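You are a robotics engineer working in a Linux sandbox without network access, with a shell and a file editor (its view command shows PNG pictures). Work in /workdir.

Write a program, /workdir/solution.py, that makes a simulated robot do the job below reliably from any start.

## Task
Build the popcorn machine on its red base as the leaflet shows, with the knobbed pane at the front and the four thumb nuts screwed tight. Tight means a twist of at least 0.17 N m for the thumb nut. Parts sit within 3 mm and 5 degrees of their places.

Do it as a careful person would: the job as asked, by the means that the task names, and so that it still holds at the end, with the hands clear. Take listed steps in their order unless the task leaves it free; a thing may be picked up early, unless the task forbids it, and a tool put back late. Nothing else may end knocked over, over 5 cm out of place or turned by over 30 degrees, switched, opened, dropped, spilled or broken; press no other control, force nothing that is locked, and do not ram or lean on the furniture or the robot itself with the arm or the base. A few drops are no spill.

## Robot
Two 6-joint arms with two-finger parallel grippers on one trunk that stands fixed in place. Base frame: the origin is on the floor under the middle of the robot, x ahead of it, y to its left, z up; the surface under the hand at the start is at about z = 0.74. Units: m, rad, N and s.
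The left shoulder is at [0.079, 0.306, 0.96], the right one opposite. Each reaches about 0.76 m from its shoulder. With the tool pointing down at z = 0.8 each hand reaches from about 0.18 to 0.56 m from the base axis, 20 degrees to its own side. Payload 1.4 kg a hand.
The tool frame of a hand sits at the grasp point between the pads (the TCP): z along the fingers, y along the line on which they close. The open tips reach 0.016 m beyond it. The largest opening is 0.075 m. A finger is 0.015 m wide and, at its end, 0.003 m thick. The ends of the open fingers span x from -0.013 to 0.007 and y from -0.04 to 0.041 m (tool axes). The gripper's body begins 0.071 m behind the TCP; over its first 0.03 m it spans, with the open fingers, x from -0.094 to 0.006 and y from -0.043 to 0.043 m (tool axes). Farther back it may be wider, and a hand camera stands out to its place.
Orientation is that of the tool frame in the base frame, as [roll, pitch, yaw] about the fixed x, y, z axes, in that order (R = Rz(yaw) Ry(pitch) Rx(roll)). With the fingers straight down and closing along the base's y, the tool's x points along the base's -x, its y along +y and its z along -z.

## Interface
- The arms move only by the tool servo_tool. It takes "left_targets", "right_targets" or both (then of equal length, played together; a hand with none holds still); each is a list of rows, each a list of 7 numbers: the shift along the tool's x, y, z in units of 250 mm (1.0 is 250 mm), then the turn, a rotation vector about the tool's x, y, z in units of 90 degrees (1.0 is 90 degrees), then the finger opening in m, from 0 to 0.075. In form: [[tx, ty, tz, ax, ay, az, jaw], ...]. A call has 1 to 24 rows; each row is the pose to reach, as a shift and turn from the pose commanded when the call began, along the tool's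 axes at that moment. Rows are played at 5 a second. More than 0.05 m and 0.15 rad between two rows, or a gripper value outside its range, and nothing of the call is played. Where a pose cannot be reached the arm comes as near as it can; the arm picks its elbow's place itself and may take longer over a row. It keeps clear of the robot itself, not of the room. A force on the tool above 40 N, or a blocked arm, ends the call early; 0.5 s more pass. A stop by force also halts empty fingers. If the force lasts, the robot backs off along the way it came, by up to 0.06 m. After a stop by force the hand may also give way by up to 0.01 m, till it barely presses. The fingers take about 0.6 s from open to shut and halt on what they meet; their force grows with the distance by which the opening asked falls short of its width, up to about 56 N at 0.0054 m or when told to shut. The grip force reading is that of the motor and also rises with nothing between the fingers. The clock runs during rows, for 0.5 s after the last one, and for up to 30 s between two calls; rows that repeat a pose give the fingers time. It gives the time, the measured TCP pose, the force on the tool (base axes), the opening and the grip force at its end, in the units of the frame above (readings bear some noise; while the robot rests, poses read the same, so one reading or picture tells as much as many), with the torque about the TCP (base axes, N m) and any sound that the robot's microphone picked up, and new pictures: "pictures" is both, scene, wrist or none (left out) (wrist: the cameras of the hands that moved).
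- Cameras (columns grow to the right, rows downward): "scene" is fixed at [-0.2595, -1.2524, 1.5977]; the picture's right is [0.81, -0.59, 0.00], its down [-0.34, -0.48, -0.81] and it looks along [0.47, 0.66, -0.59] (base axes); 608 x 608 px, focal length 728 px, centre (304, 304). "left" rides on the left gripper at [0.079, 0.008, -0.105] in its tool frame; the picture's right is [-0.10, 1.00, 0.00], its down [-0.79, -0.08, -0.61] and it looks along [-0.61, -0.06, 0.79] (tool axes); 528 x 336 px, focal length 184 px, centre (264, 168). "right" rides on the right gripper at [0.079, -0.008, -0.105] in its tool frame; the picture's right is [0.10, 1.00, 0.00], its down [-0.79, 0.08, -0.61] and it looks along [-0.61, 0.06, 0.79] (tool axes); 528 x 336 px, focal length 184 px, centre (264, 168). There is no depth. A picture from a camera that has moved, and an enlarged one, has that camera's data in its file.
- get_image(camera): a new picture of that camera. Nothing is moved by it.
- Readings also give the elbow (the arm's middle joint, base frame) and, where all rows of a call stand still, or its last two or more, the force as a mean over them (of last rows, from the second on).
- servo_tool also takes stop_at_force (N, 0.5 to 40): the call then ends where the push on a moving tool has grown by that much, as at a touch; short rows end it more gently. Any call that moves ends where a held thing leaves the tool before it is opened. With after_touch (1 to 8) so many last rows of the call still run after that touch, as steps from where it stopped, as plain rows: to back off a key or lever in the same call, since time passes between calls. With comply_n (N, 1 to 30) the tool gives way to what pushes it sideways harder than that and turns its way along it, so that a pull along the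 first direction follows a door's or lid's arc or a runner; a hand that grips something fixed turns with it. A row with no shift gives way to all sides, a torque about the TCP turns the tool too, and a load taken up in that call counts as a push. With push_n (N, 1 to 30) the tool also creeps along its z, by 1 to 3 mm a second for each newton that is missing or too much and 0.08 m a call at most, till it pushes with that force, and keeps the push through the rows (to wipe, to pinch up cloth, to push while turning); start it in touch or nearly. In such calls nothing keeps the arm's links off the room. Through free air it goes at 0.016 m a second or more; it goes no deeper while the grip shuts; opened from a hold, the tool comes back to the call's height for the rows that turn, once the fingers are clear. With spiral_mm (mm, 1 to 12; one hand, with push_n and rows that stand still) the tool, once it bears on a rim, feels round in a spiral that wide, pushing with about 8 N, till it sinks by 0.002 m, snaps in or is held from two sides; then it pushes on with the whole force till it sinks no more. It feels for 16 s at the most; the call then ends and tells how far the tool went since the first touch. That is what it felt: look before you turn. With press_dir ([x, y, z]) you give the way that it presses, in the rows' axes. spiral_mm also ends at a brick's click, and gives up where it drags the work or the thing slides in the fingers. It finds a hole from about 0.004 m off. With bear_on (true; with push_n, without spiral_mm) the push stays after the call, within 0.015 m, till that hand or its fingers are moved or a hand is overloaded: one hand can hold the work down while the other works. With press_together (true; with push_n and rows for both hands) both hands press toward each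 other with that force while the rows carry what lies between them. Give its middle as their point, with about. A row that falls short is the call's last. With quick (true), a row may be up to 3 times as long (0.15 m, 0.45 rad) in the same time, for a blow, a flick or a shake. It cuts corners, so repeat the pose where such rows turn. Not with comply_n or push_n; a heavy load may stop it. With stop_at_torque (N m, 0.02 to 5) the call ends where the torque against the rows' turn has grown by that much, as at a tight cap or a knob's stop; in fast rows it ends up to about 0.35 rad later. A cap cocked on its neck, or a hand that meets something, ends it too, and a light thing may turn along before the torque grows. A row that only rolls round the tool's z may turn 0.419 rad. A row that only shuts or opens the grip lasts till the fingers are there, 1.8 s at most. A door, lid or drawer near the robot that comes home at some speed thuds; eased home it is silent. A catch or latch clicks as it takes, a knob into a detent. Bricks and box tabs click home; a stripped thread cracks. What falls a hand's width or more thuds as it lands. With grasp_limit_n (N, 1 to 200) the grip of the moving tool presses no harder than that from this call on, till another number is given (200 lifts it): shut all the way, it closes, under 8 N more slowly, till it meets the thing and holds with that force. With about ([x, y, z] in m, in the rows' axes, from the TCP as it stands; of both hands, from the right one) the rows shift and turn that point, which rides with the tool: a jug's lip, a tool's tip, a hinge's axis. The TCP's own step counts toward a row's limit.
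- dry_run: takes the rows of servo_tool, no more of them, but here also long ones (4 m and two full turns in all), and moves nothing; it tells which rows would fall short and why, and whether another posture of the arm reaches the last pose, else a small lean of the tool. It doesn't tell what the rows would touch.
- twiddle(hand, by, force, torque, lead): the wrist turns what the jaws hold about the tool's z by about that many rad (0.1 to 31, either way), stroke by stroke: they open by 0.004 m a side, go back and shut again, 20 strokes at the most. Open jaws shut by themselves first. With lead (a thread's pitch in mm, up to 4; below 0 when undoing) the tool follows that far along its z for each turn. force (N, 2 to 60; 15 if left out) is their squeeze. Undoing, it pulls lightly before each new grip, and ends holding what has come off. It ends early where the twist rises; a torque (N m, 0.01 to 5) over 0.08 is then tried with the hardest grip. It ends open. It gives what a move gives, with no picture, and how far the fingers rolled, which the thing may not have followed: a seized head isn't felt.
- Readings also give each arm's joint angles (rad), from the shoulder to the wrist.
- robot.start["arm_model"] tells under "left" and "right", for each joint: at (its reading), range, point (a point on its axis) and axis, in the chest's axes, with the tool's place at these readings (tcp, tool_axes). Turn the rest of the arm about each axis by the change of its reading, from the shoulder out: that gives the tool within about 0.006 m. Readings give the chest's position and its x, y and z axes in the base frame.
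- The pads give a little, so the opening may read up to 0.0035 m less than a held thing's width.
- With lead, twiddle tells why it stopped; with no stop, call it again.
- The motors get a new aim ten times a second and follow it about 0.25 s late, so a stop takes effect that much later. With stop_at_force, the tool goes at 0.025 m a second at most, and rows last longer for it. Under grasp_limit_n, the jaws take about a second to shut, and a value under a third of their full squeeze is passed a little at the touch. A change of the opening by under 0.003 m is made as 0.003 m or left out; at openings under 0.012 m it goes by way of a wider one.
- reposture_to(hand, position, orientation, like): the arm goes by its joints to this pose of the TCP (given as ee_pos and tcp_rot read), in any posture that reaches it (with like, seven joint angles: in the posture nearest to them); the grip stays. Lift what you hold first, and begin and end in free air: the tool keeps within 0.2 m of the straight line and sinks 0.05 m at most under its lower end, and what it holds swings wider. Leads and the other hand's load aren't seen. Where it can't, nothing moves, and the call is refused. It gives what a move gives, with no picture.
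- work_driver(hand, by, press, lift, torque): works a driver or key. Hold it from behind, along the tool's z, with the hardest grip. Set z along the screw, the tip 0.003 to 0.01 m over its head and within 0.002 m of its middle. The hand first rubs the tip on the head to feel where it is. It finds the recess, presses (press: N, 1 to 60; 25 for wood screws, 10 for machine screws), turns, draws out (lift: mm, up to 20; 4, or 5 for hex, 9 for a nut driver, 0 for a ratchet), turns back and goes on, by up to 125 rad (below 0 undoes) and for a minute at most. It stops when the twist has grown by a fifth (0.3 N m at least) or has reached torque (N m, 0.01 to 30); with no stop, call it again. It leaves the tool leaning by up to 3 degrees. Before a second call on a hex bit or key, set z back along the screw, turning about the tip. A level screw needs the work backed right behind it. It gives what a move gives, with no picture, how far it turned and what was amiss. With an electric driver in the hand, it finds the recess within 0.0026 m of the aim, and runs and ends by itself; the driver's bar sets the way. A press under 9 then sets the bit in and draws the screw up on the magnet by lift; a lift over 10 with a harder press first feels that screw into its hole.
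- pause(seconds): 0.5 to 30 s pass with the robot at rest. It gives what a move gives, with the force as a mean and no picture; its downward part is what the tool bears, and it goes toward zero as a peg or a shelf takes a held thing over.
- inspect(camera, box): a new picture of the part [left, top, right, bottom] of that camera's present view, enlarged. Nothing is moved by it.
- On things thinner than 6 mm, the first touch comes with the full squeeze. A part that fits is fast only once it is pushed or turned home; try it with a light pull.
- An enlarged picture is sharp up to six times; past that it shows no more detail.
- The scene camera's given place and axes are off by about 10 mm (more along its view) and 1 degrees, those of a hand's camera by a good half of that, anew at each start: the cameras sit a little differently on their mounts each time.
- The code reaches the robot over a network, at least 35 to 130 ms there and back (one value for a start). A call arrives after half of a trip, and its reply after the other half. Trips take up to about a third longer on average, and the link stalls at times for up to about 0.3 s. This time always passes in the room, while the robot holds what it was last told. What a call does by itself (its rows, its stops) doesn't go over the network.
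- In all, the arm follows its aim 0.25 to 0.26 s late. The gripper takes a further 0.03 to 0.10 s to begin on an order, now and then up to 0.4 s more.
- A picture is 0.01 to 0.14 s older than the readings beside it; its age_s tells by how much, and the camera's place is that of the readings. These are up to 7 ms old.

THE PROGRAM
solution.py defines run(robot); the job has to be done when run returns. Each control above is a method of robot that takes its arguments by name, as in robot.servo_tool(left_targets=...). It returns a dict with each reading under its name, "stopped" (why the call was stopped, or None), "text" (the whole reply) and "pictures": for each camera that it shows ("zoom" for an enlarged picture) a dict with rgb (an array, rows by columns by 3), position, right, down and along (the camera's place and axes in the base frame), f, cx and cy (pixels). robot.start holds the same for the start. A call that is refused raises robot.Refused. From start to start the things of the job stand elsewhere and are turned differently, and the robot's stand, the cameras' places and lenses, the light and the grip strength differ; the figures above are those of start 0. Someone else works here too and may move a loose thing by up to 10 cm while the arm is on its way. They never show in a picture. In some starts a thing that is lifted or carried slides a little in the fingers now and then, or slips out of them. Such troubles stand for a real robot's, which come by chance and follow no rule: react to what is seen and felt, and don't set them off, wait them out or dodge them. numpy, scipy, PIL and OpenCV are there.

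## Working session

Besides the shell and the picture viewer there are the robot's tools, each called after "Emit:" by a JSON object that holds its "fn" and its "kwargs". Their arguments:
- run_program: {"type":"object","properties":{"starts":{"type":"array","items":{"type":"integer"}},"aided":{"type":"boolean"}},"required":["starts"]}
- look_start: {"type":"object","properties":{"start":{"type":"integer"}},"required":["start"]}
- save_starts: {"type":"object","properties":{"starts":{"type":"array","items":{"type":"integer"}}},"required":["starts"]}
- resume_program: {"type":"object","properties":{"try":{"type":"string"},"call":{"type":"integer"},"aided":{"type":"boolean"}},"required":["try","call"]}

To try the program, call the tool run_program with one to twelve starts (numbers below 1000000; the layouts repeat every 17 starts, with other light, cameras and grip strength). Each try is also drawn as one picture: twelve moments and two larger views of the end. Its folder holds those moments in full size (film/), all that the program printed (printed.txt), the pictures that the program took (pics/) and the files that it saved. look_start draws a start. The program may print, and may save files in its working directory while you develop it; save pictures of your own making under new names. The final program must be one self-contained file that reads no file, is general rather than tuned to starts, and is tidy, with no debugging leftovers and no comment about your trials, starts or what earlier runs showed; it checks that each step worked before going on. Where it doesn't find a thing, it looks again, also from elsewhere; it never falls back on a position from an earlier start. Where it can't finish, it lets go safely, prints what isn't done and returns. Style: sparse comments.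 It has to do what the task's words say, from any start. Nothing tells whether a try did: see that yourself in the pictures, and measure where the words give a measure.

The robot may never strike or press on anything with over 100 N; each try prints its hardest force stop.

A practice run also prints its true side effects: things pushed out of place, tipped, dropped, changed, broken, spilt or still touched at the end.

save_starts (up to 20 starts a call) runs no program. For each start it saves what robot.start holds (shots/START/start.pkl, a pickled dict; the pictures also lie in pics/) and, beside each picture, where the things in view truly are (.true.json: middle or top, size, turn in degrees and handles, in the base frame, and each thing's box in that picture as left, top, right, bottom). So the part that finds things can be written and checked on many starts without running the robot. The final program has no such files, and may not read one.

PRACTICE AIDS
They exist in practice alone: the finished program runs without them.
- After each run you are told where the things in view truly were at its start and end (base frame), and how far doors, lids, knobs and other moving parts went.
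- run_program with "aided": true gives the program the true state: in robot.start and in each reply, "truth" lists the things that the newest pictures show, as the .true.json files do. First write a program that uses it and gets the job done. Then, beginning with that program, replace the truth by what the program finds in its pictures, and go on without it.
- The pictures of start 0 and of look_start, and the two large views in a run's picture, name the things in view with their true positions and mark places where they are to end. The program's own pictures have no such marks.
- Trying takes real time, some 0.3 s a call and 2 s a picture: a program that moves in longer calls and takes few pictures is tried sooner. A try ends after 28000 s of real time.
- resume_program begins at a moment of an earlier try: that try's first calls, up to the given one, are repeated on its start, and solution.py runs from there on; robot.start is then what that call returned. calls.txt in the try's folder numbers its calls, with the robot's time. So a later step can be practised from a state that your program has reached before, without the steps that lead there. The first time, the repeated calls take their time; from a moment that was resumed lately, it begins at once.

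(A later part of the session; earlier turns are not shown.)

View /workdir/tmp/a.png

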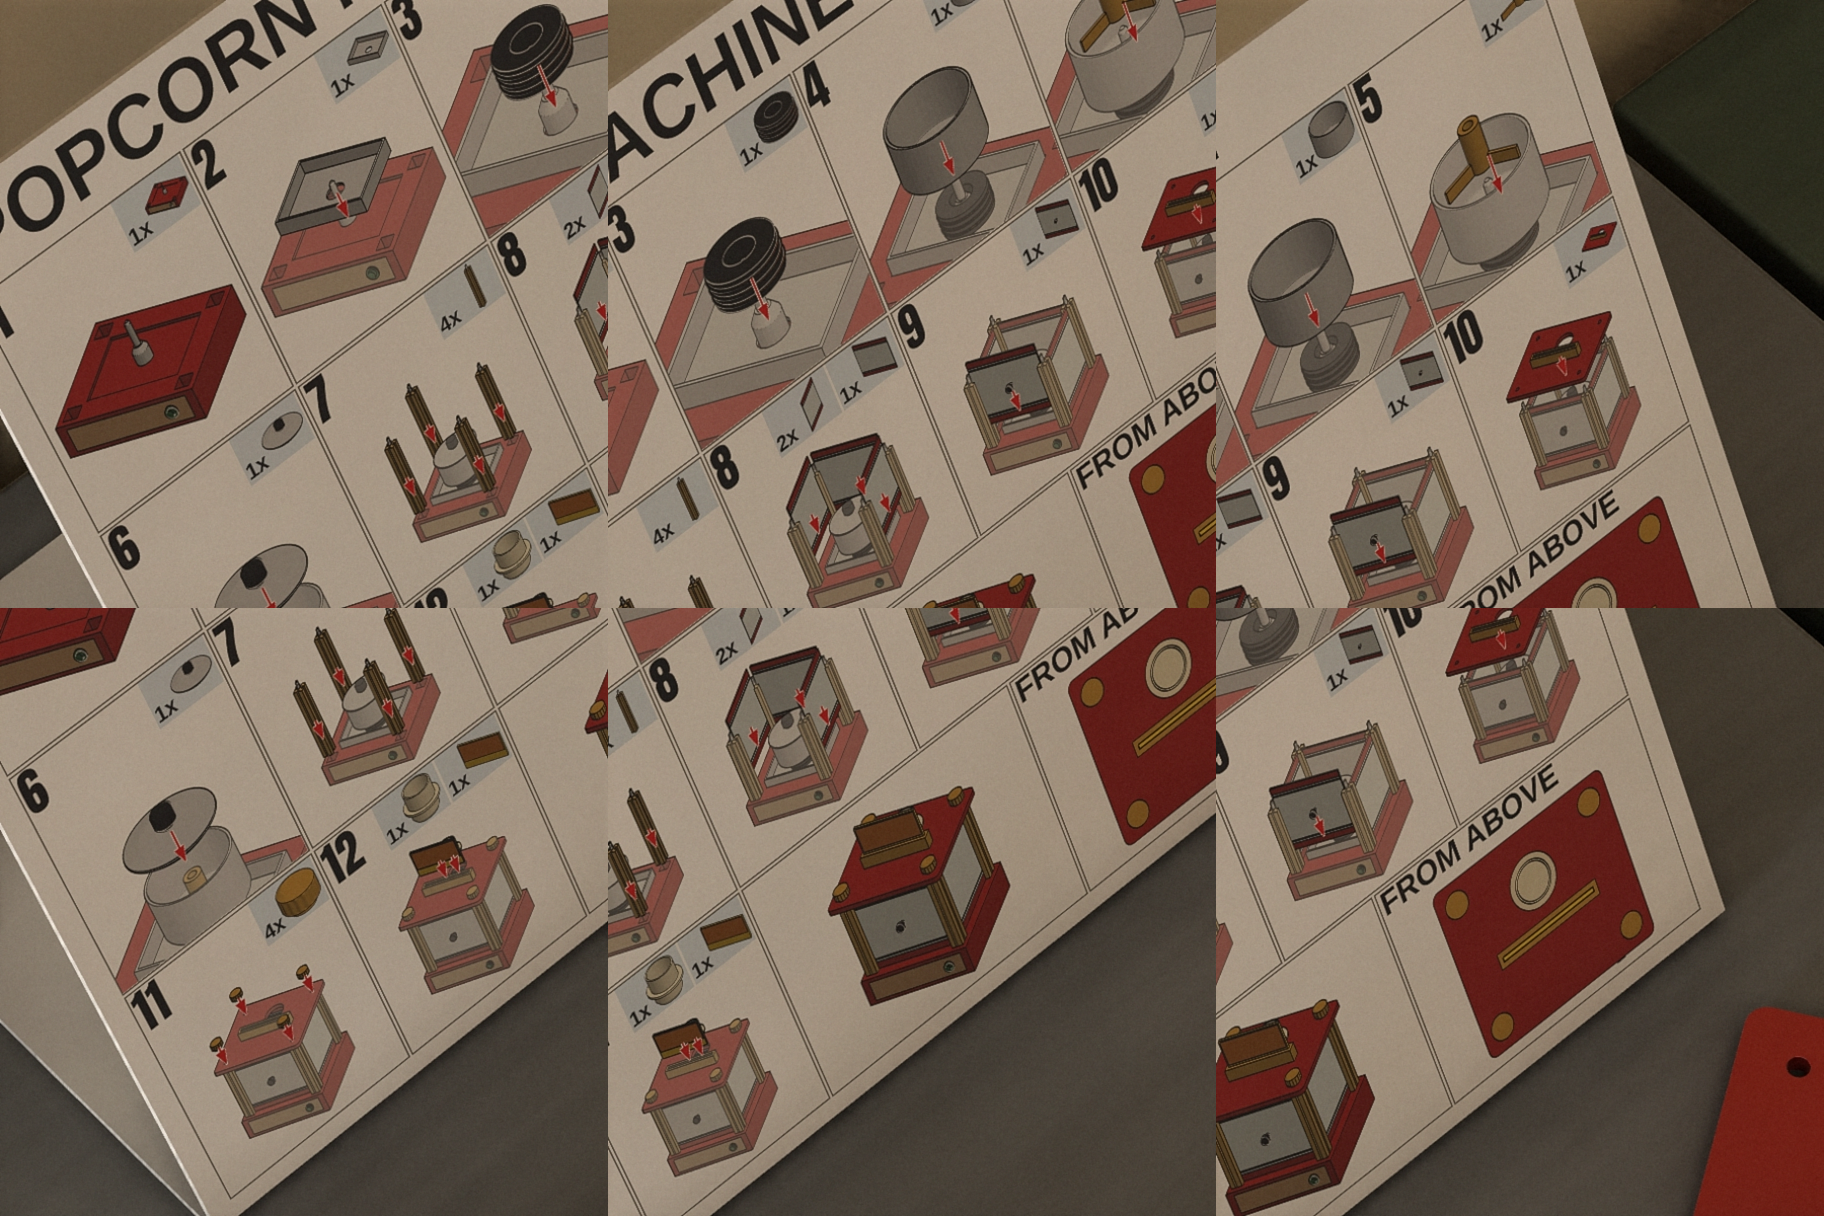

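View /workdir/tmp/b.png

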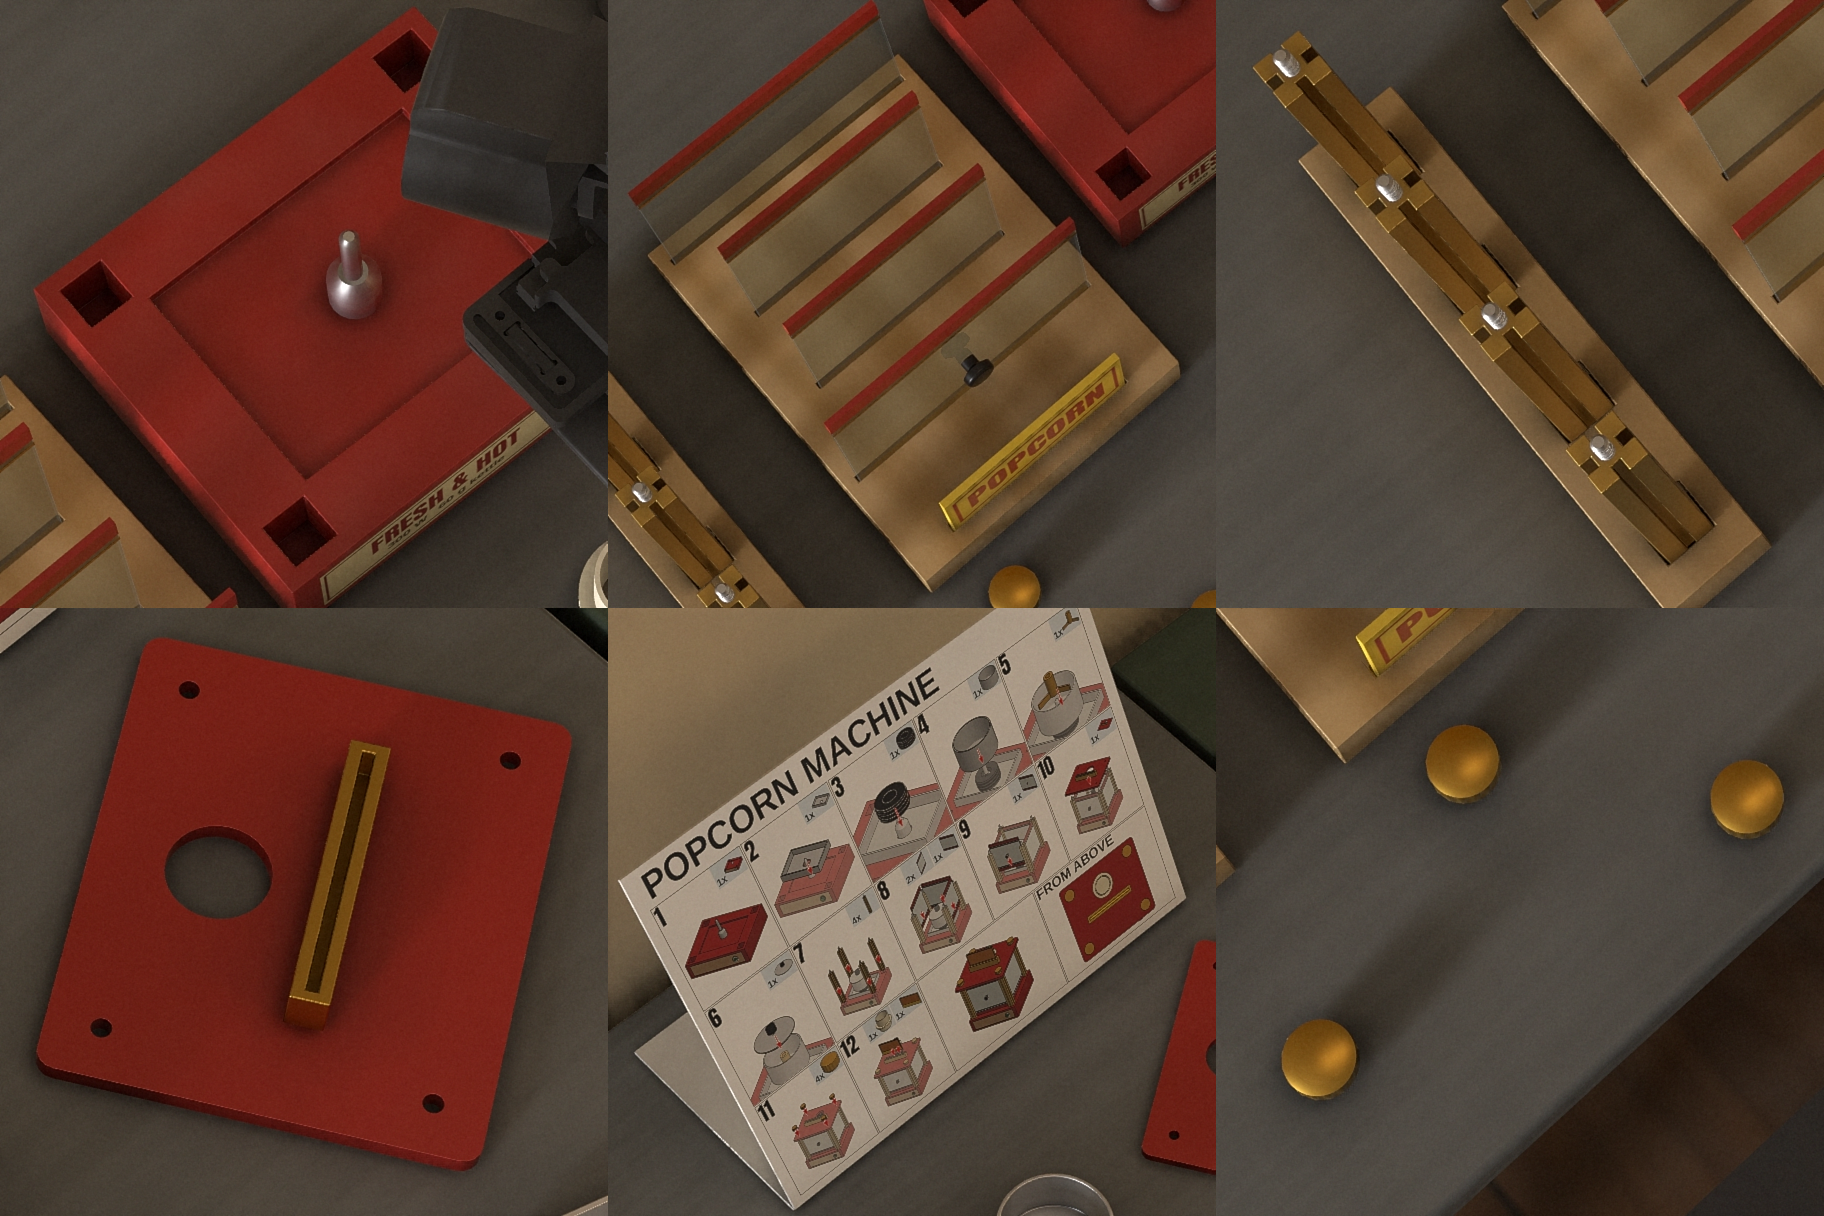

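```bash
cd /workdir
python3 -c "
import pickle,numpy as np
np.set_printoptions(precision=4,suppress=True,linewidth=150)
from scipy.spatial.transform import Rotation as Ro
for i in [0,1,5,9,15]:
  s=pickle.load(open(f'shots/{i}/start.pkl','rb'))
  for h in ['left','right']:
    m=s['arm_model'][h]
    P=np.array(m['point']);A=np.array(m['axis']);q=np.array(m['at'])
    q0=np.array([0,0,0,0,0,np.pi/2,0])
    # go to the zero pose
    T=np.eye(4);out=[]
    for k in range(7):
        if k==2: continue
        p=T[:3,:3]@P[k]+T[:3,3];a=T[:3,:3]@A[k]
        out.append((p,a))
        R=Ro.from_rotvec(A[k]/np.linalg.norm(A[k])*(q0[k]-q[k])).as_matrix();M=np.eye(4);M[:3,:3]=R;M[:3,3]=P[k]-R@P[k];T=T@M
    if i in(0,1):
      for p,a in out: print(h,p,a)
    print(i,h,'tcp',T[:3,:3]@m['tcp']+T[:3,3],(T[:3,:3]@np.array(m['tool_axes']).T).T.ravel())
    p=s['pictures'][h];R=Ro.from_euler('xyz',s[h+'_tcp_rot']).as_matrix()
    print('   cam',R.T@(p['position']-s[h+'_ee_pos']),R.T@p['right'],R.T@p['down'],R.T@p['along'])
"
cat > solution.py <<'EOF'
import numpy as np, cv2, time, os, pickle
from scipy.spatial.transform import Rotation as Ro
def run(robot):
    print(os.getcwd(), [m for m in dir(robot) if not m.startswith('_')])
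    t=time.time()
    def show(n,r):
        print('---',n,'real %.1f'%(time.time()-t)); print(r['text'] if 'text' in r else r); print([k for k in r])
    r=robot.dry_run(right_targets=[[-1.4,0,0,0,0,0,0.075]]); show('dry',r)
    r=robot.servo_tool(right_targets=[[0,0,0,0,0,0,0.075]]); show('still',r)
    r=robot.servo_tool(right_targets=[[0,-0.1*k,0,0,0,0,0.075] for k in range(1,6)]); show('side',r)
    r=robot.pause(seconds=1); show('pause',r)
    r=robot.reposture_to(hand='right',position=[0.35,-0.35,0.95],orientation=[np.pi,0,np.pi]); show('repost',r)
    r=robot.get_image(camera='right'); show('img',r)
    r=robot.inspect(camera='right',box=[176,112,352,224]); show('insp',r); print(r['pictures']['zoom']['rgb'].shape,r['pictures']['zoom']['f'])
    r=robot.inspect(camera='right',box=[200,100,300,200]); show('insp',r); print(r['pictures']['zoom']['rgb'].shape,r['pictures']['zoom']['f'])
    r=robot.inspect(camera='right',box=[200,50,260,250]); show('insp',r); print(r['pictures']['zoom']['rgb'].shape,r['pictures']['zoom']['f'])
    r=robot.inspect(camera='right',box=[0,0,528,336]); show('insp',r); print(r['pictures']['zoom']['rgb'].shape,r['pictures']['zoom']['f'])
EOF
```

```text
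left [ 0.06    0.3    -0.0409] [ 0.  0. -1.]
left [ 0.08  0.3  -0.  ] [-0.  1.  0.]
left [0.08  0.3   0.264] [-0.  1. -0.]
left [0.0199 0.3    0.5089] [-0.  1.  0.]
left [-0.0196  0.3     0.583 ] [-1.     -0.      0.0001]
left [0.0199 0.3    0.6182] [-0.0001  0.0001 -1.    ]
0 left tcp [0.064  0.3    0.7492] [ 1.     -0.0001 -0.0001  0.0001  1.      0.0001  0.0001 -0.0001  1.    ]
   cam [ 0.0784  0.0084 -0.105 ] [-0.1002  0.995   0.0026] [-0.7867 -0.0776 -0.6124] [-0.6091 -0.0635  0.7906]
right [ 0.06   -0.3    -0.0409] [0. 0. 1.]
right [ 0.08 -0.3   0.  ] [0.0001 1.     0.    ]
right [ 0.08   -0.2999  0.264 ] [ 0.0001  1.     -0.    ]
right [ 0.0199 -0.3     0.509 ] [ 0.0001  1.     -0.    ]
right [-0.0196 -0.3     0.583 ] [ 1.     -0.0001 -0.    ]
right [ 0.0198 -0.3     0.6183] [0.     0.0001 1.    ]
0 right tcp [ 0.0639 -0.3     0.7493] [ 1.     -0.0002 -0.      0.0002  1.     -0.0001  0.      0.0001  1.    ]
   cam [ 0.0798 -0.0074 -0.1056] [0.0959 0.9954 0.0015] [-0.7873  0.0768 -0.6118] [-0.609   0.0575  0.791 ]
left [ 0.06    0.3    -0.0409] [ 0.  0. -1.]
left [ 0.08  0.3  -0.  ] [0. 1. 0.]
left [0.08  0.3   0.264] [ 0.  1. -0.]
left [0.02   0.2999 0.509 ] [0. 1. 0.]
left [-0.0195  0.3     0.583 ] [-1.0001  0.     -0.0001]
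left [0.02   0.3    0.6183] [ 0.      0.0001 -1.    ]
1 left tcp [0.064  0.3    0.7493] [ 1.     -0.0001  0.0001  0.0001  1.      0.0001 -0.     -0.0001  1.    ]
   cam [ 0.0787  0.0076 -0.1051] [-0.0968  0.9953 -0.0016] [-0.7858 -0.0774 -0.6135] [-0.6108 -0.0582  0.7897]
right [ 0.06   -0.3    -0.0409] [0. 0. 1.]
right [ 0.08 -0.3   0.  ] [0. 1. 0.]
right [ 0.08  -0.3    0.264] [0. 1. 0.]
right [ 0.02  -0.3    0.509] [ 0.  1. -0.]
right [-0.0196 -0.3     0.583 ] [ 1.     -0.      0.0001]
right [ 0.0199 -0.3     0.6183] [-0.0002 -0.0001  1.    ]
1 right tcp [ 0.064  -0.3     0.7493] [ 1.      0.0001  0.0001 -0.0001  1.      0.0001 -0.0002 -0.0001  1.    ]
   cam [ 0.0792 -0.0073 -0.1053] [ 0.0963  0.9953 -0.0001] [-0.7863  0.0759 -0.6133] [-0.6103  0.0592  0.7898]
5 left tcp [0.064  0.3    0.7492] [ 1.      0.0001  0.0001 -0.0001  1.     -0.0001 -0.      0.0001  1.    ]
   cam [ 0.0787  0.0077 -0.1049] [-0.0972  0.9953 -0.0005] [-0.7862 -0.0772 -0.6131] [-0.6103 -0.0592  0.79  ]
5 right tcp [ 0.0641 -0.2999  0.7492] [ 1.     -0.0001 -0.0001  0.0001  1.     -0.0001  0.0001  0.0001  1.    ]
   cam [ 0.0797 -0.0069 -0.1058] [0.0967 0.9954 0.0005] [-0.7871  0.0768 -0.612 ] [-0.6092  0.0587  0.7908]
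9 left tcp [0.064  0.3    0.7492] [ 1.      0.     -0.0001 -0.      1.     -0.0001  0.0001 -0.      1.    ]
   cam [ 0.0793  0.007  -0.105 ] [-0.0966  0.9953 -0.0005] [-0.7854 -0.0766 -0.6143] [-0.6115 -0.0589  0.7891]
9 right tcp [ 0.064  -0.3     0.7493] [ 1.     -0.0001 -0.0001  0.0001  1.      0.      0.0001 -0.      1.    ]
   cam [ 0.0788 -0.0076 -0.1053] [0.0975 0.9953 0.0008] [-0.7856  0.0774 -0.614 ] [-0.611   0.0591  0.7894]
15 left tcp [0.064  0.3    0.7492] [ 1.     -0.0001  0.      0.0001  1.     -0.0001 -0.      0.0001  1.    ]
   cam [ 0.0794  0.0072 -0.1049] [-0.0985  0.9952  0.0001] [-0.7872 -0.0779 -0.6117] [-0.6088 -0.0604  0.7911]
15 right tcp [ 0.064  -0.3     0.7493] [ 1.      0.     -0.     -0.0001  1.     -0.0001  0.      0.0001  1.    ]
   cam [ 0.0788 -0.0081 -0.1056] [ 0.0973  0.9952 -0.0009] [-0.7871  0.0763 -0.6121] [-0.609   0.0602  0.7908]
```

Emit:
{"fn": "run_program", "kwargs": {"starts": [6]}}

```text
start 6: the program ran to its end; ended at 6 s after 10 calls; force stops 0; side effects: none; picture: runs/003_start6/film.png
truly, at the start (base frame, m): popcorn machine base middle [0.515, -0.104, 0.792], turned -92.0 degrees; steel pan middle [0.324, -0.539, 0.75], turned -106.0 degrees; heater ring middle [0.292, -0.371, 0.751], turned -111.0 degrees; popping pot middle [0.547, -0.319, 0.764], turned 93.0 degrees; brass stirrer middle [0.297, -0.248, 0.757], turned -103.0 degrees; popping pot lid middle [0.427, -0.282, 0.755], turned -74.0 degrees; corner post middle [0.39, 0.255, 0.833], turned -90.0 degrees; corner post middle [0.45, 0.255, 0.833], turned -90.0 degrees; corner post middle [0.51, 0.255, 0.833], turned -90.0 degrees; corner post middle [0.57, 0.255, 0.833], turned -90.0 degrees; wide pane middle [0.58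, 0.1, 0.809], turned -90.0 degrees; narrow pane middle [0.53, 0.1, 0.809], turned -90.0 degrees; narrow pane middle [0.48, 0.1, 0.809], turned -90.0 degrees; serving pane middle [0.424, 0.1, 0.809], turned -90.0 degrees; machine roof middle [0.547, -0.558, 0.754], turned -57.0 degrees; popcorn sign middle [0.38, 0.1, 0.784], turned -90.0 degrees
truly, at the end (base frame, m): popcorn machine base middle [0.515, -0.104, 0.792], turned -92.0 degrees; steel pan middle [0.324, -0.539, 0.75], turned -106.0 degrees; heater ring middle [0.292, -0.371, 0.751], turned -111.0 degrees; popping pot middle [0.547, -0.319, 0.764], turned 93.0 degrees; brass stirrer middle [0.297, -0.248, 0.757], turned -103.0 degrees; popping pot lid middle [0.427, -0.282, 0.755], turned -74.0 degrees; corner post middle [0.39, 0.255, 0.833], turned -90.0 degrees; corner post middle [0.45, 0.255, 0.833], turned -90.0 degrees; corner post middle [0.51, 0.255, 0.833], turned -90.0 degrees; corner post middle [0.57, 0.255, 0.833], turned -90.0 degrees; wide pane middle [0.58, 0.1, 0.809], turned -90.0 degrees; narrow pane middle [0.53, 0.1, 0.809], turned -90.0 degrees; narrow pane middle [0.48, 0.1, 0.809], turned -90.0 degrees; serving pane middle [0.424, 0.1, 0.809], turned -90.0 degrees; machine roof middle [0.547, -0.558, 0.754], turned -57.0 degrees; popcorn sign middle [0.38, 0.1, 0.784], turned -90.0 degrees
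_torque: [-0.04, 0.02, -0.07]
right_finger_gap: 0.0751
right_grip_force: 0.1
right_joint angles: [0.169, 0.106, 0.0, 1.738, 1.307, 1.567, 0.168]
right_elbow: [0.108, -0.292, 1.2221]
chest position: [0.0001, 0.0002, 0.96]
chest axes: [[1.0, 0.0, 0.0], [0.0, 1.0, 0.0], [0.0, 0.0, 1.0]]
['stopped', 'text', 'time', 'left_ee_pos', 'left_tcp_rot', 'left_ft_force', 'left_mean force', 'left_ft_torque', 'left_finger_gap', 'left_grip_force', 'left_joint angles', 'left_elbow', 'right_ee_pos', 'right_tcp_rot', 'right_ft_force', 'right_mean force', 'right_ft_torque', 'right_finger_gap', 'right_grip_force', 'right_joint angles', 'right_elbow', 'chest position', 'chest axes', 'pictures']
--- repost real 2.2
time: 5.1
left_ee_pos: [0.276, 0.4447, 1.0169]
left_tcp_rot: [3.133, 0.008, -3.14]
left_ft_force: [-1.3, 0.4, 0.6]
left_ft_torque: [-0.02, -0.04, -0.02]
left_finger_gap: 0.0751
left_grip_force: 0.0
left_joint angles: [-0.506, 0.096, 0.0, 1.58, 1.456, 1.574, -0.504]
left_elbow: [0.0989, 0.322, 1.2229]
right_ee_pos: [0.347, -0.3483, 0.9505]
right_tcp_rot: [3.141, -0.007, 3.135]
right_ft_force: [-0.4, 2.1, -1.0]
right_ft_torque: [-0.05, 0.06, -0.08]
right_finger_gap: 0.0751
right_grip_force: 0.1
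right_joint angles: [-0.145, 0.251, 0.0, 1.662, 1.237, 1.571, -0.138]
right_elbow: [0.1451, -0.312, 1.2158]
chest position: [0.0001, 0.0002, 0.96]
chest axes: [[1.0, -0.0001, 0.0], [0.0001, 1.0, 0.0], [0.0, 0.0, 1.0]]
['stopped', 'text', 'time', 'left_ee_pos', 'left_tcp_rot', 'left_ft_force', 'left_ft_torque', 'left_finger_gap', 'left_grip_force', 'left_joint angles', 'left_elbow', 'right_ee_pos', 'right_tcp_rot', 'right_ft_force', 'right_ft_torque', 'right_finger_gap', 'right_grip_force', 'right_joint angles', 'right_elbow', 'chest position', 'chest axes', 'pictures']
--- img real 2.7
taken
['stopped', 'text', 'taken', 'pictures']
--- insp real 3.0
3.00 times; it has an f, cx and cy of its own
['stopped', 'text', '3.00 times; it has an f, cx and cy of its own', 'pictures']
(336, 528, 3) 551.2
--- insp real 3.3
3.36 times; it has an f, cx and cy of its own
['stopped', 'text', '3.36 times; it has an f, cx and cy of its own', 'pictures']
(336, 528, 3) 617.3
--- insp real 3.6
1.68 times; it has an f, cx and cy of its own
['stopped', 'text', '1.68 times; it has an f, cx and cy of its own', 'pictures']
(336, 528, 3) 308.7
--- insp real 3.9
1.00 times; it has an f, cx and cy of its own
['stopped', 'text', '1.00 times; it has an f, cx and cy of its own', 'pictures']
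(336, 528, 3) 183.7
```

```bash
cd /workdir; cat runs/003_start6/printed.txt | grep -v "^left\|^chest" | cut -c1-420; cat runs/003_start6/calls.txt
```

```text
/workdir/runs/003_start6 ['Refused', 'start']
--- dry real 0.1
right hand would fall short: row 1 (row 1: joint 4 at its end (1 is at the shoulder); short by 0.243 m and 0.0 rad; no clear posture reaches the last pose from here)
['stopped', 'text', 'right hand would fall short', 'pictures']
--- still real 0.5
time: 0.9
right_ee_pos: [0.3077, -0.1258, 0.9764]
right_tcp_rot: [3.132, -0.002, -3.136]
right_ft_force: [0.0, 0.8, 0.3]
right_mean force: [-0.11, -0.16, 0.04]
right_ft_torque: [-0.01, -0.05, -0.06]
right_finger_gap: 0.0751
right_grip_force: 0.0
right_joint angles: [0.534, 0.257, 0.0, 1.55, 1.332, 1.562, 0.529]
right_elbow: [0.135, -0.2559, 1.2151]
right joints allow a turn about the tool's z of: [1.571, -2.793]
['stopped', 'text', 'time', 'left_ee_pos', 'left_tcp_rot', 'left_ft_force', 'left_mean force', 'left_ft_torque', 'left_finger_gap', 'left_grip_force', 'left_joint angles', 'left_elbow', 'right_ee_pos', 'right_tcp_rot', 'right_ft_force', 'right_mean force', 'right_ft_torque', 'right_finger_gap', 'right_grip_force', 'right_joint angles', 'right_elbow', "right joints allow a turn about the tool's z of", 'chest position'
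--- side real 1.1
time: 2.5
right_ee_pos: [0.3096, -0.2495, 0.9742]
right_tcp_rot: [3.138, -0.01, -3.14]
right_ft_force: [3.1, 2.0, 0.3]
right_ft_torque: [-0.03, -0.02, -0.08]
right_finger_gap: 0.0751
right_grip_force: 0.0
right_joint angles: [0.169, 0.106, 0.0, 1.738, 1.307, 1.567, 0.168]
right_elbow: [0.108, -0.292, 1.2221]
right joints allow a turn about the tool's z of: [1.92, -2.269]
['stopped', 'text', 'time', 'left_ee_pos', 'left_tcp_rot', 'left_ft_force', 'left_ft_torque', 'left_finger_gap', 'left_grip_force', 'left_joint angles', 'left_elbow', 'right_ee_pos', 'right_tcp_rot', 'right_ft_force', 'right_ft_torque', 'right_finger_gap', 'right_grip_force', 'right_joint angles', 'right_elbow', "right joints allow a turn about the tool's z of", 'chest position', 'chest axes', 'pictures']
--- pause real 1.7
time: 4.1
right_ee_pos: [0.3095, -0.2496, 0.9741]
right_tcp_rot: [3.14, -0.01, -3.14]
right_ft_force: [3.0, 1.4, 1.4]
right_mean force: [3.26, 1.42, 1.25]
right_ft_torque: [-0.04, 0.02, -0.07]
right_finger_gap: 0.0751
right_grip_force: 0.1
right_joint angles: [0.169, 0.106, 0.0, 1.738, 1.307, 1.567, 0.168]
right_elbow: [0.108, -0.292, 1.2221]
['stopped', 'text', 'time', 'left_ee_pos', 'left_tcp_rot', 'left_ft_force', 'left_mean force', 'left_ft_torque', 'left_finger_gap', 'left_grip_force', 'left_joint angles', 'left_elbow', 'right_ee_pos', 'right_tcp_rot', 'right_ft_force', 'right_mean force', 'right_ft_torque', 'right_finger_gap', 'right_grip_force', 'right_joint angles', 'right_elbow', 'chest position', 'chest axes', 'pictures']
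--- repost real 2.2
time: 5.1
right_ee_pos: [0.347, -0.3483, 0.9505]
right_tcp_rot: [3.141, -0.007, 3.135]
right_ft_force: [-0.4, 2.1, -1.0]
right_ft_torque: [-0.05, 0.06, -0.08]
right_finger_gap: 0.0751
right_grip_force: 0.1
right_joint angles: [-0.145, 0.251, 0.0, 1.662, 1.237, 1.571, -0.138]
right_elbow: [0.1451, -0.312, 1.2158]
['stopped', 'text', 'time', 'left_ee_pos', 'left_tcp_rot', 'left_ft_force', 'left_ft_torque', 'left_finger_gap', 'left_grip_force', 'left_joint angles', 'left_elbow', 'right_ee_pos', 'right_tcp_rot', 'right_ft_force', 'right_ft_torque', 'right_finger_gap', 'right_grip_force', 'right_joint angles', 'right_elbow', 'chest position', 'chest axes', 'pictures']
--- img real 2.7
taken
['stopped', 'text', 'taken', 'pictures']
--- insp real 3.0
3.00 times; it has an f, cx and cy of its own
['stopped', 'text', '3.00 times; it has an f, cx and cy of its own', 'pictures']
(336, 528, 3) 551.2
--- insp real 3.3
3.36 times; it has an f, cx and cy of its own
['stopped', 'text', '3.36 times; it has an f, cx and cy of its own', 'pictures']
(336, 528, 3) 617.3
--- insp real 3.6
1.68 times; it has an f, cx and cy of its own
['stopped', 'text', '1.68 times; it has an f, cx and cy of its own', 'pictures']
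(336, 528, 3) 308.7
--- insp real 3.9
1.00 times; it has an f, cx and cy of its own
['stopped', 'text', '1.00 times; it has an f, cx and cy of its own', 'pictures']
(336, 528, 3) 183.7
1 0.1 s dry_run
2 0.9 s servo_tool
3 2.5 s servo_tool
4 4.1 s pause
5 5.1 s reposture_to
6 5.2 s get_image
7 5.3 s inspect
8 5.4 s inspect
9 5.5 s inspect
10 5.5 s inspect
```

```bash
mkdir -p /workdir/dev; cd /workdir/dev; cat > kin.py <<'EOF'
import numpy as np
from scipy.spatial.transform import Rotation as Ro
np.set_printoptions(precision=4,suppress=True,linewidth=170)
def Rz(a): c,s=np.cos(a),np.sin(a); return np.array([[c,-s,0],[s,c,0],[0,0,1.]])
def Ry(a): c,s=np.cos(a),np.sin(a); return np.array([[c,0,s],[0,1.,0],[-s,0,c]])
def Rx(a): c,s=np.cos(a),np.sin(a); return np.array([[1.,0,0],[0,c,-s],[0,s,c]])
def pose(p=(0,0,0),R=None):
    T=np.eye(4); T[:3,3]=p
    if R is not None: T[:3,:3]=R
    return T
def inv(T): return pose(-T[:3,:3].T@T[:3,3],T[:3,:3].T)
def rv(R): return Ro.from_matrix(R).as_rotvec()
def rm(v): return Ro.from_rotvec(v).as_matrix()
DOWN=np.diag([-1.,1,-1])
# q: right-arm sign convention, q5 measured from straight
LO=np.array([-2.583,-1.536,0.035,-1.536,-1.536,-2.059]); HI=np.array([2.583,2.059,3.054,1.536,1.536,2.059])
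def side(h): return 1 if h=='left' else -1
def qread(r,h):
    a=r[h+'_joint angles']; s=-side(h)
    return np.array([s*a[0],a[1],a[3],a[4],s*(a[5]-np.pi/2),s*a[6]])
def qlike(q,h):
    s=-side(h); return [s*q[0],q[1],0,q[2],q[3],s*q[4]+np.pi/2,s*q[5]]
def chain(q,h):
    T=pose((0.06,0.3*side(h),0.96),Rz(q[0])); o=[T]
    for p,R in (((0.02,0,0),Ry(q[1])),((0,0,0.264),Ry(q[2])),((-0.06,0,0.245),Ry(q[3])),((0,0,0.074),Rx(q[4])),((0,0,0),Rz(q[5])),((0.044,0,0.1663),None)):
        T=T@pose(p,R); o.append(T)
    return o
def fk(q,h): return chain(q,h)[-1]
def ik(T,h):
    R=T[:3,:3]; w=T[:3,3]-R@[0.044,0,0.1663]-[0.06,0.3*side(h),0.96]
    q1=np.arctan2(w[1],w[0]); M=Rz(-q1)@R
    q5=-np.arcsin(np.clip(M[1,2],-1,1)); p=np.arctan2(M[0,2],M[2,2])%(2*np.pi); q6=np.arctan2(M[1,0],M[1,1])
    r=np.hypot(w[0],w[1])-0.02-0.074*np.sin(p); z=w[2]-0.074*np.cos(p)
    a,b=0.264,np.hypot(0.06,0.245); d=np.hypot(r,z)
    c=(d*d-a*a-b*b)/(2*a*b); bend=np.arccos(np.clip(c,-1,1))
    q2=np.arctan2(r,z)-np.arctan2(b*np.sin(bend),a+b*np.cos(bend)); q3=bend+np.arctan2(0.06,0.245)
    q=np.array([q1,q2,q3,p-q2-q3,q5,q6])
    return q,min((q-LO).min(),(HI-q).min(),(a+b-d)*10)
def tread(r,h): return pose(r[h+'_ee_pos'],Ro.from_euler('xyz',r[h+'_tcp_rot']).as_matrix())
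class Arm:
    def __init__(s,robot,h,log=None):
        s.r=robot;s.h=h;s.cmd=tread(robot.start,h);s.jaw=0.075;s.last=robot.start;s.log=log
    def T(s): return tread(s.last,s.h)
    def rows(s,Ts,jaw=None,**kw):
        if jaw is not None: s.jaw=jaw
        rows=[]
        for T in Ts:
            D=inv(s.cmd)@T
            rows.append([*map(float,D[:3,3]/0.25),*map(float,rv(D[:3,:3])/(np.pi/2)),float(s.jaw)])
        s.last=s.r.servo_tool(**{s.h+'_targets':rows},**kw)
        s.cmd=Ts[-1].copy()
        if s.log is not None: s.log.append((s.h,s.cmd.copy(),{k:v for k,v in s.last.items() if k!='pictures'}))
        return s.last
    def line(s,T,step=0.04,ang=0.12,hold=1,**kw):
        A=s.cmd;w=rv(A[:3,:3].T@T[:3,:3]);d=T[:3,3]-A[:3,3]
        n=max(1,int(np.ceil(max(np.linalg.norm(d)/step,np.linalg.norm(w)/ang))))
        Ts=[pose(A[:3,3]+d*k/n,A[:3,:3]@rm(w*k/n)) for k in range(1,n+1)]+[T]*hold
        while Ts:
            r=s.rows(Ts[:16],**kw);Ts=Ts[16:]
            if r['stopped']: break
        return r
    def jump(s,T):
        s.last=s.r.reposture_to(hand=s.h,position=list(map(float,T[:3,3])),orientation=list(map(float,Ro.from_matrix(T[:3,:3]).as_euler('xyz'))),like=list(map(float,qlike(ik(T,s.h)[0],s.h))))
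        s.cmd=T.copy()
        if s.log is not None: s.log.append((s.h,s.cmd.copy(),{k:v for k,v in s.last.items() if k!='pictures'}))
        return s.last
def tool(p,yaw=0,pitch=0,roll=0):
    return pose(p,Rz(yaw)@Ry(-pitch)@DOWN@Rz(roll))
def proj(p,X):
    d=np.asarray(X)-p['position']; z=d@p['along']
    return np.stack([p['cx']+p['f']*(d@p['right'])/z,p['cy']+p['f']*(d@p['down'])/z],-1)
def zoom_at(robot,cam,p,X,z):
    H,W=p['rgb'].shape[:2]; u,v=proj(p,X); w,h=W/z,H/z
    l=np.clip(u-w/2,0,W-w); t=np.clip(v-h/2,0,H-h)
    return robot.inspect(camera=cam,box=[float(l),float(t),float(l+w),float(t+h)])['pictures']['zoom']
EOF
python3 -c "
from kin import *
import pickle
for i in [0,1,5]:
  s=pickle.load(open(f'../shots/{i}/start.pkl','rb'))
  for h in ['left','right']:
    q=qread(s,h);T=tread(s,h);print(fk(q,h)[:3,3]-T[:3,3],ik(T,h)[0]-q,ik(T,h)[1])
print('max r with radial pitch')
for z in [0.76,0.8,0.85,0.9,0.95,1.0,1.05,1.1]:
  o=[]
  for pit,roll in [(0,0),(0,90),(15,0),(30,0),(45,0),(60,0),(90,0)]:
    rs=[r for r in np.arange(0.05,0.8,0.005) if ik(tool((0.06+r,-0.3,z),0,np.radians(pit),np.radians(roll)),'right')[1]>0.02]
    o.append('p%d/r%d: %s'%(pit,roll,'%.2f-%.2f'%(min(rs),max(rs)) if rs else '   -     '))
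  print(z,' | '.join(o))
"
cat > ../solution.py <<'EOF'
import sys; sys.path.insert(0,'/workdir/dev')
from kin import *
import pickle,cv2
def run(robot):
    S=robot.start; tr={}
    for t in S['truth']: tr.setdefault(t['name'],[]).append(t)
    pics={}
    L,R=Arm(robot,'left'),Arm(robot,'right')
    R.jump(tool((0.12,-0.55,1.0),-1.3,0.2)); L.jump(tool((0.12,0.55,1.0),1.3,0.2))
    r=robot.get_image(camera='scene'); p=r['pictures']['scene']; pics['scene']=p
    truth=r.get('truth',S['truth'])
    for i,t in enumerate(truth):
        pics['z_%s_%d'%(t['name'].replace(' ','_'),i)]=zoom_at(robot,'scene',p,t['centre'],6)
    for a in range(4):
        for b in range(3):
            pics['t_%d_%d'%(a,b)]=zoom_at(robot,'scene',p,(0.27+0.15*b,0.15-0.18*a,0.75),4)
    pickle.dump((pics,truth),open('pics.pkl','wb'))
EOF
```

```text
[ 0.0004  0.0002 -0.0001] [-0.0008 -0.0011  0.0011  0.0006 -0.001  -0.0004] 0.23539194104960348
[-0.     -0.0002 -0.0001] [ 0.001   0.0004 -0.001   0.0008  0.0007  0.0014] 0.23523593528847697
[-0.0002  0.0003 -0.0003] [-0.0001  0.0002 -0.0016  0.0003  0.0011  0.0015] 0.20070644959206785
[-0.0001 -0.0002 -0.0003] [ 0.0002  0.0006 -0.0022  0.001  -0.0007 -0.0004] 0.04798659737697397
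[-0.      0.0001  0.0002] [ 0.0001  0.0014 -0.0005  0.0009  0.0006  0.0005] 0.04607832764854769
[-0.0004  0.0001  0.0004] [-0.0009  0.0012  0.0001 -0.001  -0.0002 -0.0015] 0.008019783310445172
max r with radial pitch
0.76 p0/r0: 0.06-0.48 | p0/r90: 0.09-0.53 | p15/r0: 0.12-0.55 | p30/r0: 0.19-0.61 | p45/r0: 0.25-0.67 | p60/r0: 0.32-0.71 | p90/r0: 0.58-0.75
0.8 p0/r0: 0.05-0.48 | p0/r90: 0.05-0.52 | p15/r0: 0.07-0.54 | p30/r0: 0.16-0.61 | p45/r0: 0.24-0.67 | p60/r0: 0.30-0.72 | p90/r0: 0.57-0.76
0.85 p0/r0: 0.05-0.47 | p0/r90: 0.05-0.51 | p15/r0: 0.05-0.53 | p30/r0: 0.07-0.60 | p45/r0: 0.14-0.66 | p60/r0: 0.28-0.71 | p90/r0: 0.53-0.77
0.9 p0/r0: 0.05-0.45 | p0/r90: 0.05-0.49 | p15/r0: 0.05-0.52 | p30/r0: 0.05-0.58 | p45/r0: 0.11-0.65 | p60/r0: 0.18-0.71 | p90/r0: 0.47-0.77
0.95 p0/r0: 0.05-0.41 | p0/r90: 0.07-0.45 | p15/r0: 0.05-0.49 | p30/r0: 0.05-0.56 | p45/r0: 0.09-0.63 | p60/r0: 0.16-0.69 | p90/r0: 0.34-0.77
1.0 p0/r0: 0.10-0.34 | p0/r90: 0.14-0.38 | p15/r0: 0.07-0.46 | p30/r0: 0.06-0.53 | p45/r0: 0.09-0.61 | p60/r0: 0.12-0.68 | p90/r0: 0.29-0.76
1.05 p0/r0:    -      | p0/r90:    -      | p15/r0: 0.13-0.40 | p30/r0: 0.08-0.50 | p45/r0: 0.09-0.58 | p60/r0: 0.12-0.65 | p90/r0: 0.22-0.75
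1.1 p0/r0:    -      | p0/r90:    -      | p15/r0:    -      | p30/r0: 0.13-0.45 | p45/r0: 0.09-0.54 | p60/r0: 0.12-0.62 | p90/r0: 0.18-0.74
```

Emit:
{"fn": "run_program", "kwargs": {"starts": [0,12], "aided": true}}

```text
start 0: the program ran to its end; ended at 5 s after 31 calls; force stops 0; side effects: none; picture: runs/004_start0/film.png
truly, at the start (base frame, m): popcorn machine base middle [0.471, -0.227, 0.792], turned -89.0 degrees; steel pan middle [0.291, -0.678, 0.75], turned 122.0 degrees; heater ring middle [0.269, -0.346, 0.751], turned -139.0 degrees; popping pot middle [0.661, -0.219, 0.764], turned -75.0 degrees; brass stirrer middle [0.539, -0.409, 0.757], turned -62.0 degrees; popping pot lid middle [0.398, -0.419, 0.755], turned -101.0 degrees; corner post middle [0.34, 0.155, 0.833], turned -90.0 degrees; corner post middle [0.4, 0.155, 0.833], turned -90.0 degrees; corner post middle [0.46, 0.155, 0.833], turned -90.0 degrees; corner post middle [0.52, 0.155, 0.833], turned -90.0 degrees; wide pane middle [0.53, 0.0, 0.809], turned -90.0 degrees; narrow pane middle [0.48, 0.0, 0.809], turned -90.0 degrees; narrow pane middle [0.43, 0.0, 0.809], turned -90.0 degrees; serving pane middle [0.374, 0.0, 0.809], turned -90.0 degrees; machine roof middle [0.492, -0.61, 0.754], turned -95.0 degrees; popcorn sign middle [0.33, 0.0, 0.784], turned -90.0 degrees
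truly, at the end (base frame, m): popcorn machine base middle [0.471, -0.227, 0.792], turned -89.0 degrees; steel pan middle [0.291, -0.678, 0.75], turned 122.0 degrees; heater ring middle [0.269, -0.346, 0.751], turned -139.0 degrees; popping pot middle [0.661, -0.219, 0.764], turned -75.0 degrees; brass stirrer middle [0.539, -0.409, 0.757], turned -62.0 degrees; popping pot lid middle [0.398, -0.419, 0.755], turned -101.0 degrees; corner post middle [0.34, 0.155, 0.833], turned -90.0 degrees; corner post middle [0.4, 0.155, 0.833], turned -90.0 degrees; corner post middle [0.46, 0.155, 0.833], turned -90.0 degrees; corner post middle [0.52, 0.155, 0.833], turned -90.0 degrees; wide pane middle [0.53, 0.0, 0.809], turned -90.0 degrees; narrow pane middle [0.48, 0.0, 0.809], turned -90.0 degrees; narrow pane middle [0.43, 0.0, 0.809], turned -90.0 degrees; serving pane middle [0.374, 0.0, 0.809], turned -90.0 degrees; machine roof middle [0.492, -0.61, 0.754], turned -95.0 degrees; popcorn sign middle [0.33, 0.0, 0.784], turned -90.0 degrees

start 12: the program ran to its end; ended at 7 s after 31 calls; force stops 0; side effects: none; picture: runs/004_start12/film.png
truly, at the start (base frame, m): popcorn machine base middle [0.577, -0.175, 0.792], turned -75.0 degrees; steel pan middle [0.387, -0.547, 0.75], turned -127.0 degrees; heater ring middle [0.366, -0.096, 0.751], turned 161.0 degrees; popping pot middle [0.642, -0.387, 0.764], turned -58.0 degrees; brass stirrer middle [0.348, -0.388, 0.757], turned -27.0 degrees; popping pot lid middle [0.45, -0.371, 0.755], turned -91.0 degrees; corner post middle [0.44, 0.205, 0.833], turned -90.0 degrees; corner post middle [0.5, 0.205, 0.833], turned -90.0 degrees; corner post middle [0.56, 0.205, 0.833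], turned -90.0 degrees; corner post middle [0.62, 0.205, 0.833], turned -90.0 degrees; wide pane middle [0.63, 0.05, 0.809], turned -90.0 degrees; narrow pane middle [0.58, 0.05, 0.809], turned -90.0 degrees; narrow pane middle [0.53, 0.05, 0.809], turned -90.0 degrees; serving pane middle [0.474, 0.05, 0.809], turned -90.0 degrees; machine roof middle [0.6, -0.586, 0.754], turned 10.0 degrees; popcorn sign middle [0.43, 0.05, 0.784], turned -90.0 degrees
truly, at the end (base frame, m): popcorn machine base middle [0.577, -0.175, 0.792], turned -75.0 degrees; steel pan middle [0.387, -0.547, 0.75], turned -127.0 degrees; heater ring middle [0.366, -0.096, 0.751], turned 161.0 degrees; popping pot middle [0.642, -0.387, 0.764], turned -58.0 degrees; brass stirrer middle [0.348, -0.388, 0.757], turned -27.0 degrees; popping pot lid middle [0.45, -0.371, 0.755], turned -91.0 degrees; corner post middle [0.44, 0.205, 0.833], turned -90.0 degrees; corner post middle [0.5, 0.205, 0.833], turned -90.0 degrees; corner post middle [0.62, 0.205, 0.833], turned -90.0 degrees; wide pane middle [0.63, 0.05, 0.809], turned -90.0 degrees; narrow pane middle [0.58, 0.05, 0.809], turned -90.0 degrees; narrow pane middle [0.53, 0.05, 0.809], turned -90.0 degrees; serving pane middle [0.474, 0.05, 0.809], turned -90.0 degrees; machine roof middle [0.6, -0.586, 0.754], turned 10.0 degrees; popcorn sign middle [0.43, 0.05, 0.784], turned -90.0 degrees; kernel cup middle [0.389, -0.216, 0.761], turned 37.0 degrees
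```

```bash
cd /workdir; cat > dev/util.py <<'EOF'
import cv2,numpy as np,pickle,glob
def mont(ims,cols,name,labels=None,size=None):
    ims=[np.ascontiguousarray(i) for i in ims]
    if size: ims=[cv2.resize(i,size,interpolation=cv2.INTER_AREA) for i in ims]
    h=max(i.shape[0] for i in ims);w=max(i.shape[1] for i in ims)
    rows=(len(ims)+cols-1)//cols;M=np.zeros((rows*h,cols*w,3),np.uint8)
    for k,i in enumerate(ims):
        y,x=k//cols*h,k%cols*w;M[y:y+i.shape[0],x:x+i.shape[1]]=i
        if labels: cv2.putText(M,str(labels[k]),(x+4,y+16),0,0.5,(255,255,0),1,cv2.LINE_AA)
    cv2.imwrite('/workdir/tmp/'+name+'.png',M[:,:,::-1])
EOF
cd dev; python3 -c "
from util import *
p,t=pickle.load(open('../runs/004_start0/pics.pkl','rb'))
print(list(p))
ks=[k for k in p if k.startswith('z_')]
sel=[k for k in ks if any(s in k for s in ['base','pan_','heater','pot','stirrer','roof','cup'])]
sel+=[[k for k in ks if 'post' in k][1],[k for k in ks if 'serving' in k][0]]
mont([p[k]['rgb'] for k in sel],3,'a',sel)
"
```

```text
['scene', 'z_popcorn_machine_base_0', 'z_steel_pan_1', 'z_heater_ring_2', 'z_popping_pot_3', 'z_brass_stirrer_4', 'z_popping_pot_lid_5', 'z_corner_post_6', 'z_corner_post_7', 'z_corner_post_8', 'z_corner_post_9', 'z_wide_pane_10', 'z_narrow_pane_11', 'z_narrow_pane_12', 'z_serving_pane_13', 'z_machine_roof_14', 'z_popcorn_sign_15', 't_0_0', 't_0_1', 't_0_2', 't_1_0', 't_1_1', 't_1_2', 't_2_0', 't_2_1', 't_2_2', 't_3_0', 't_3_1', 't_3_2']
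```

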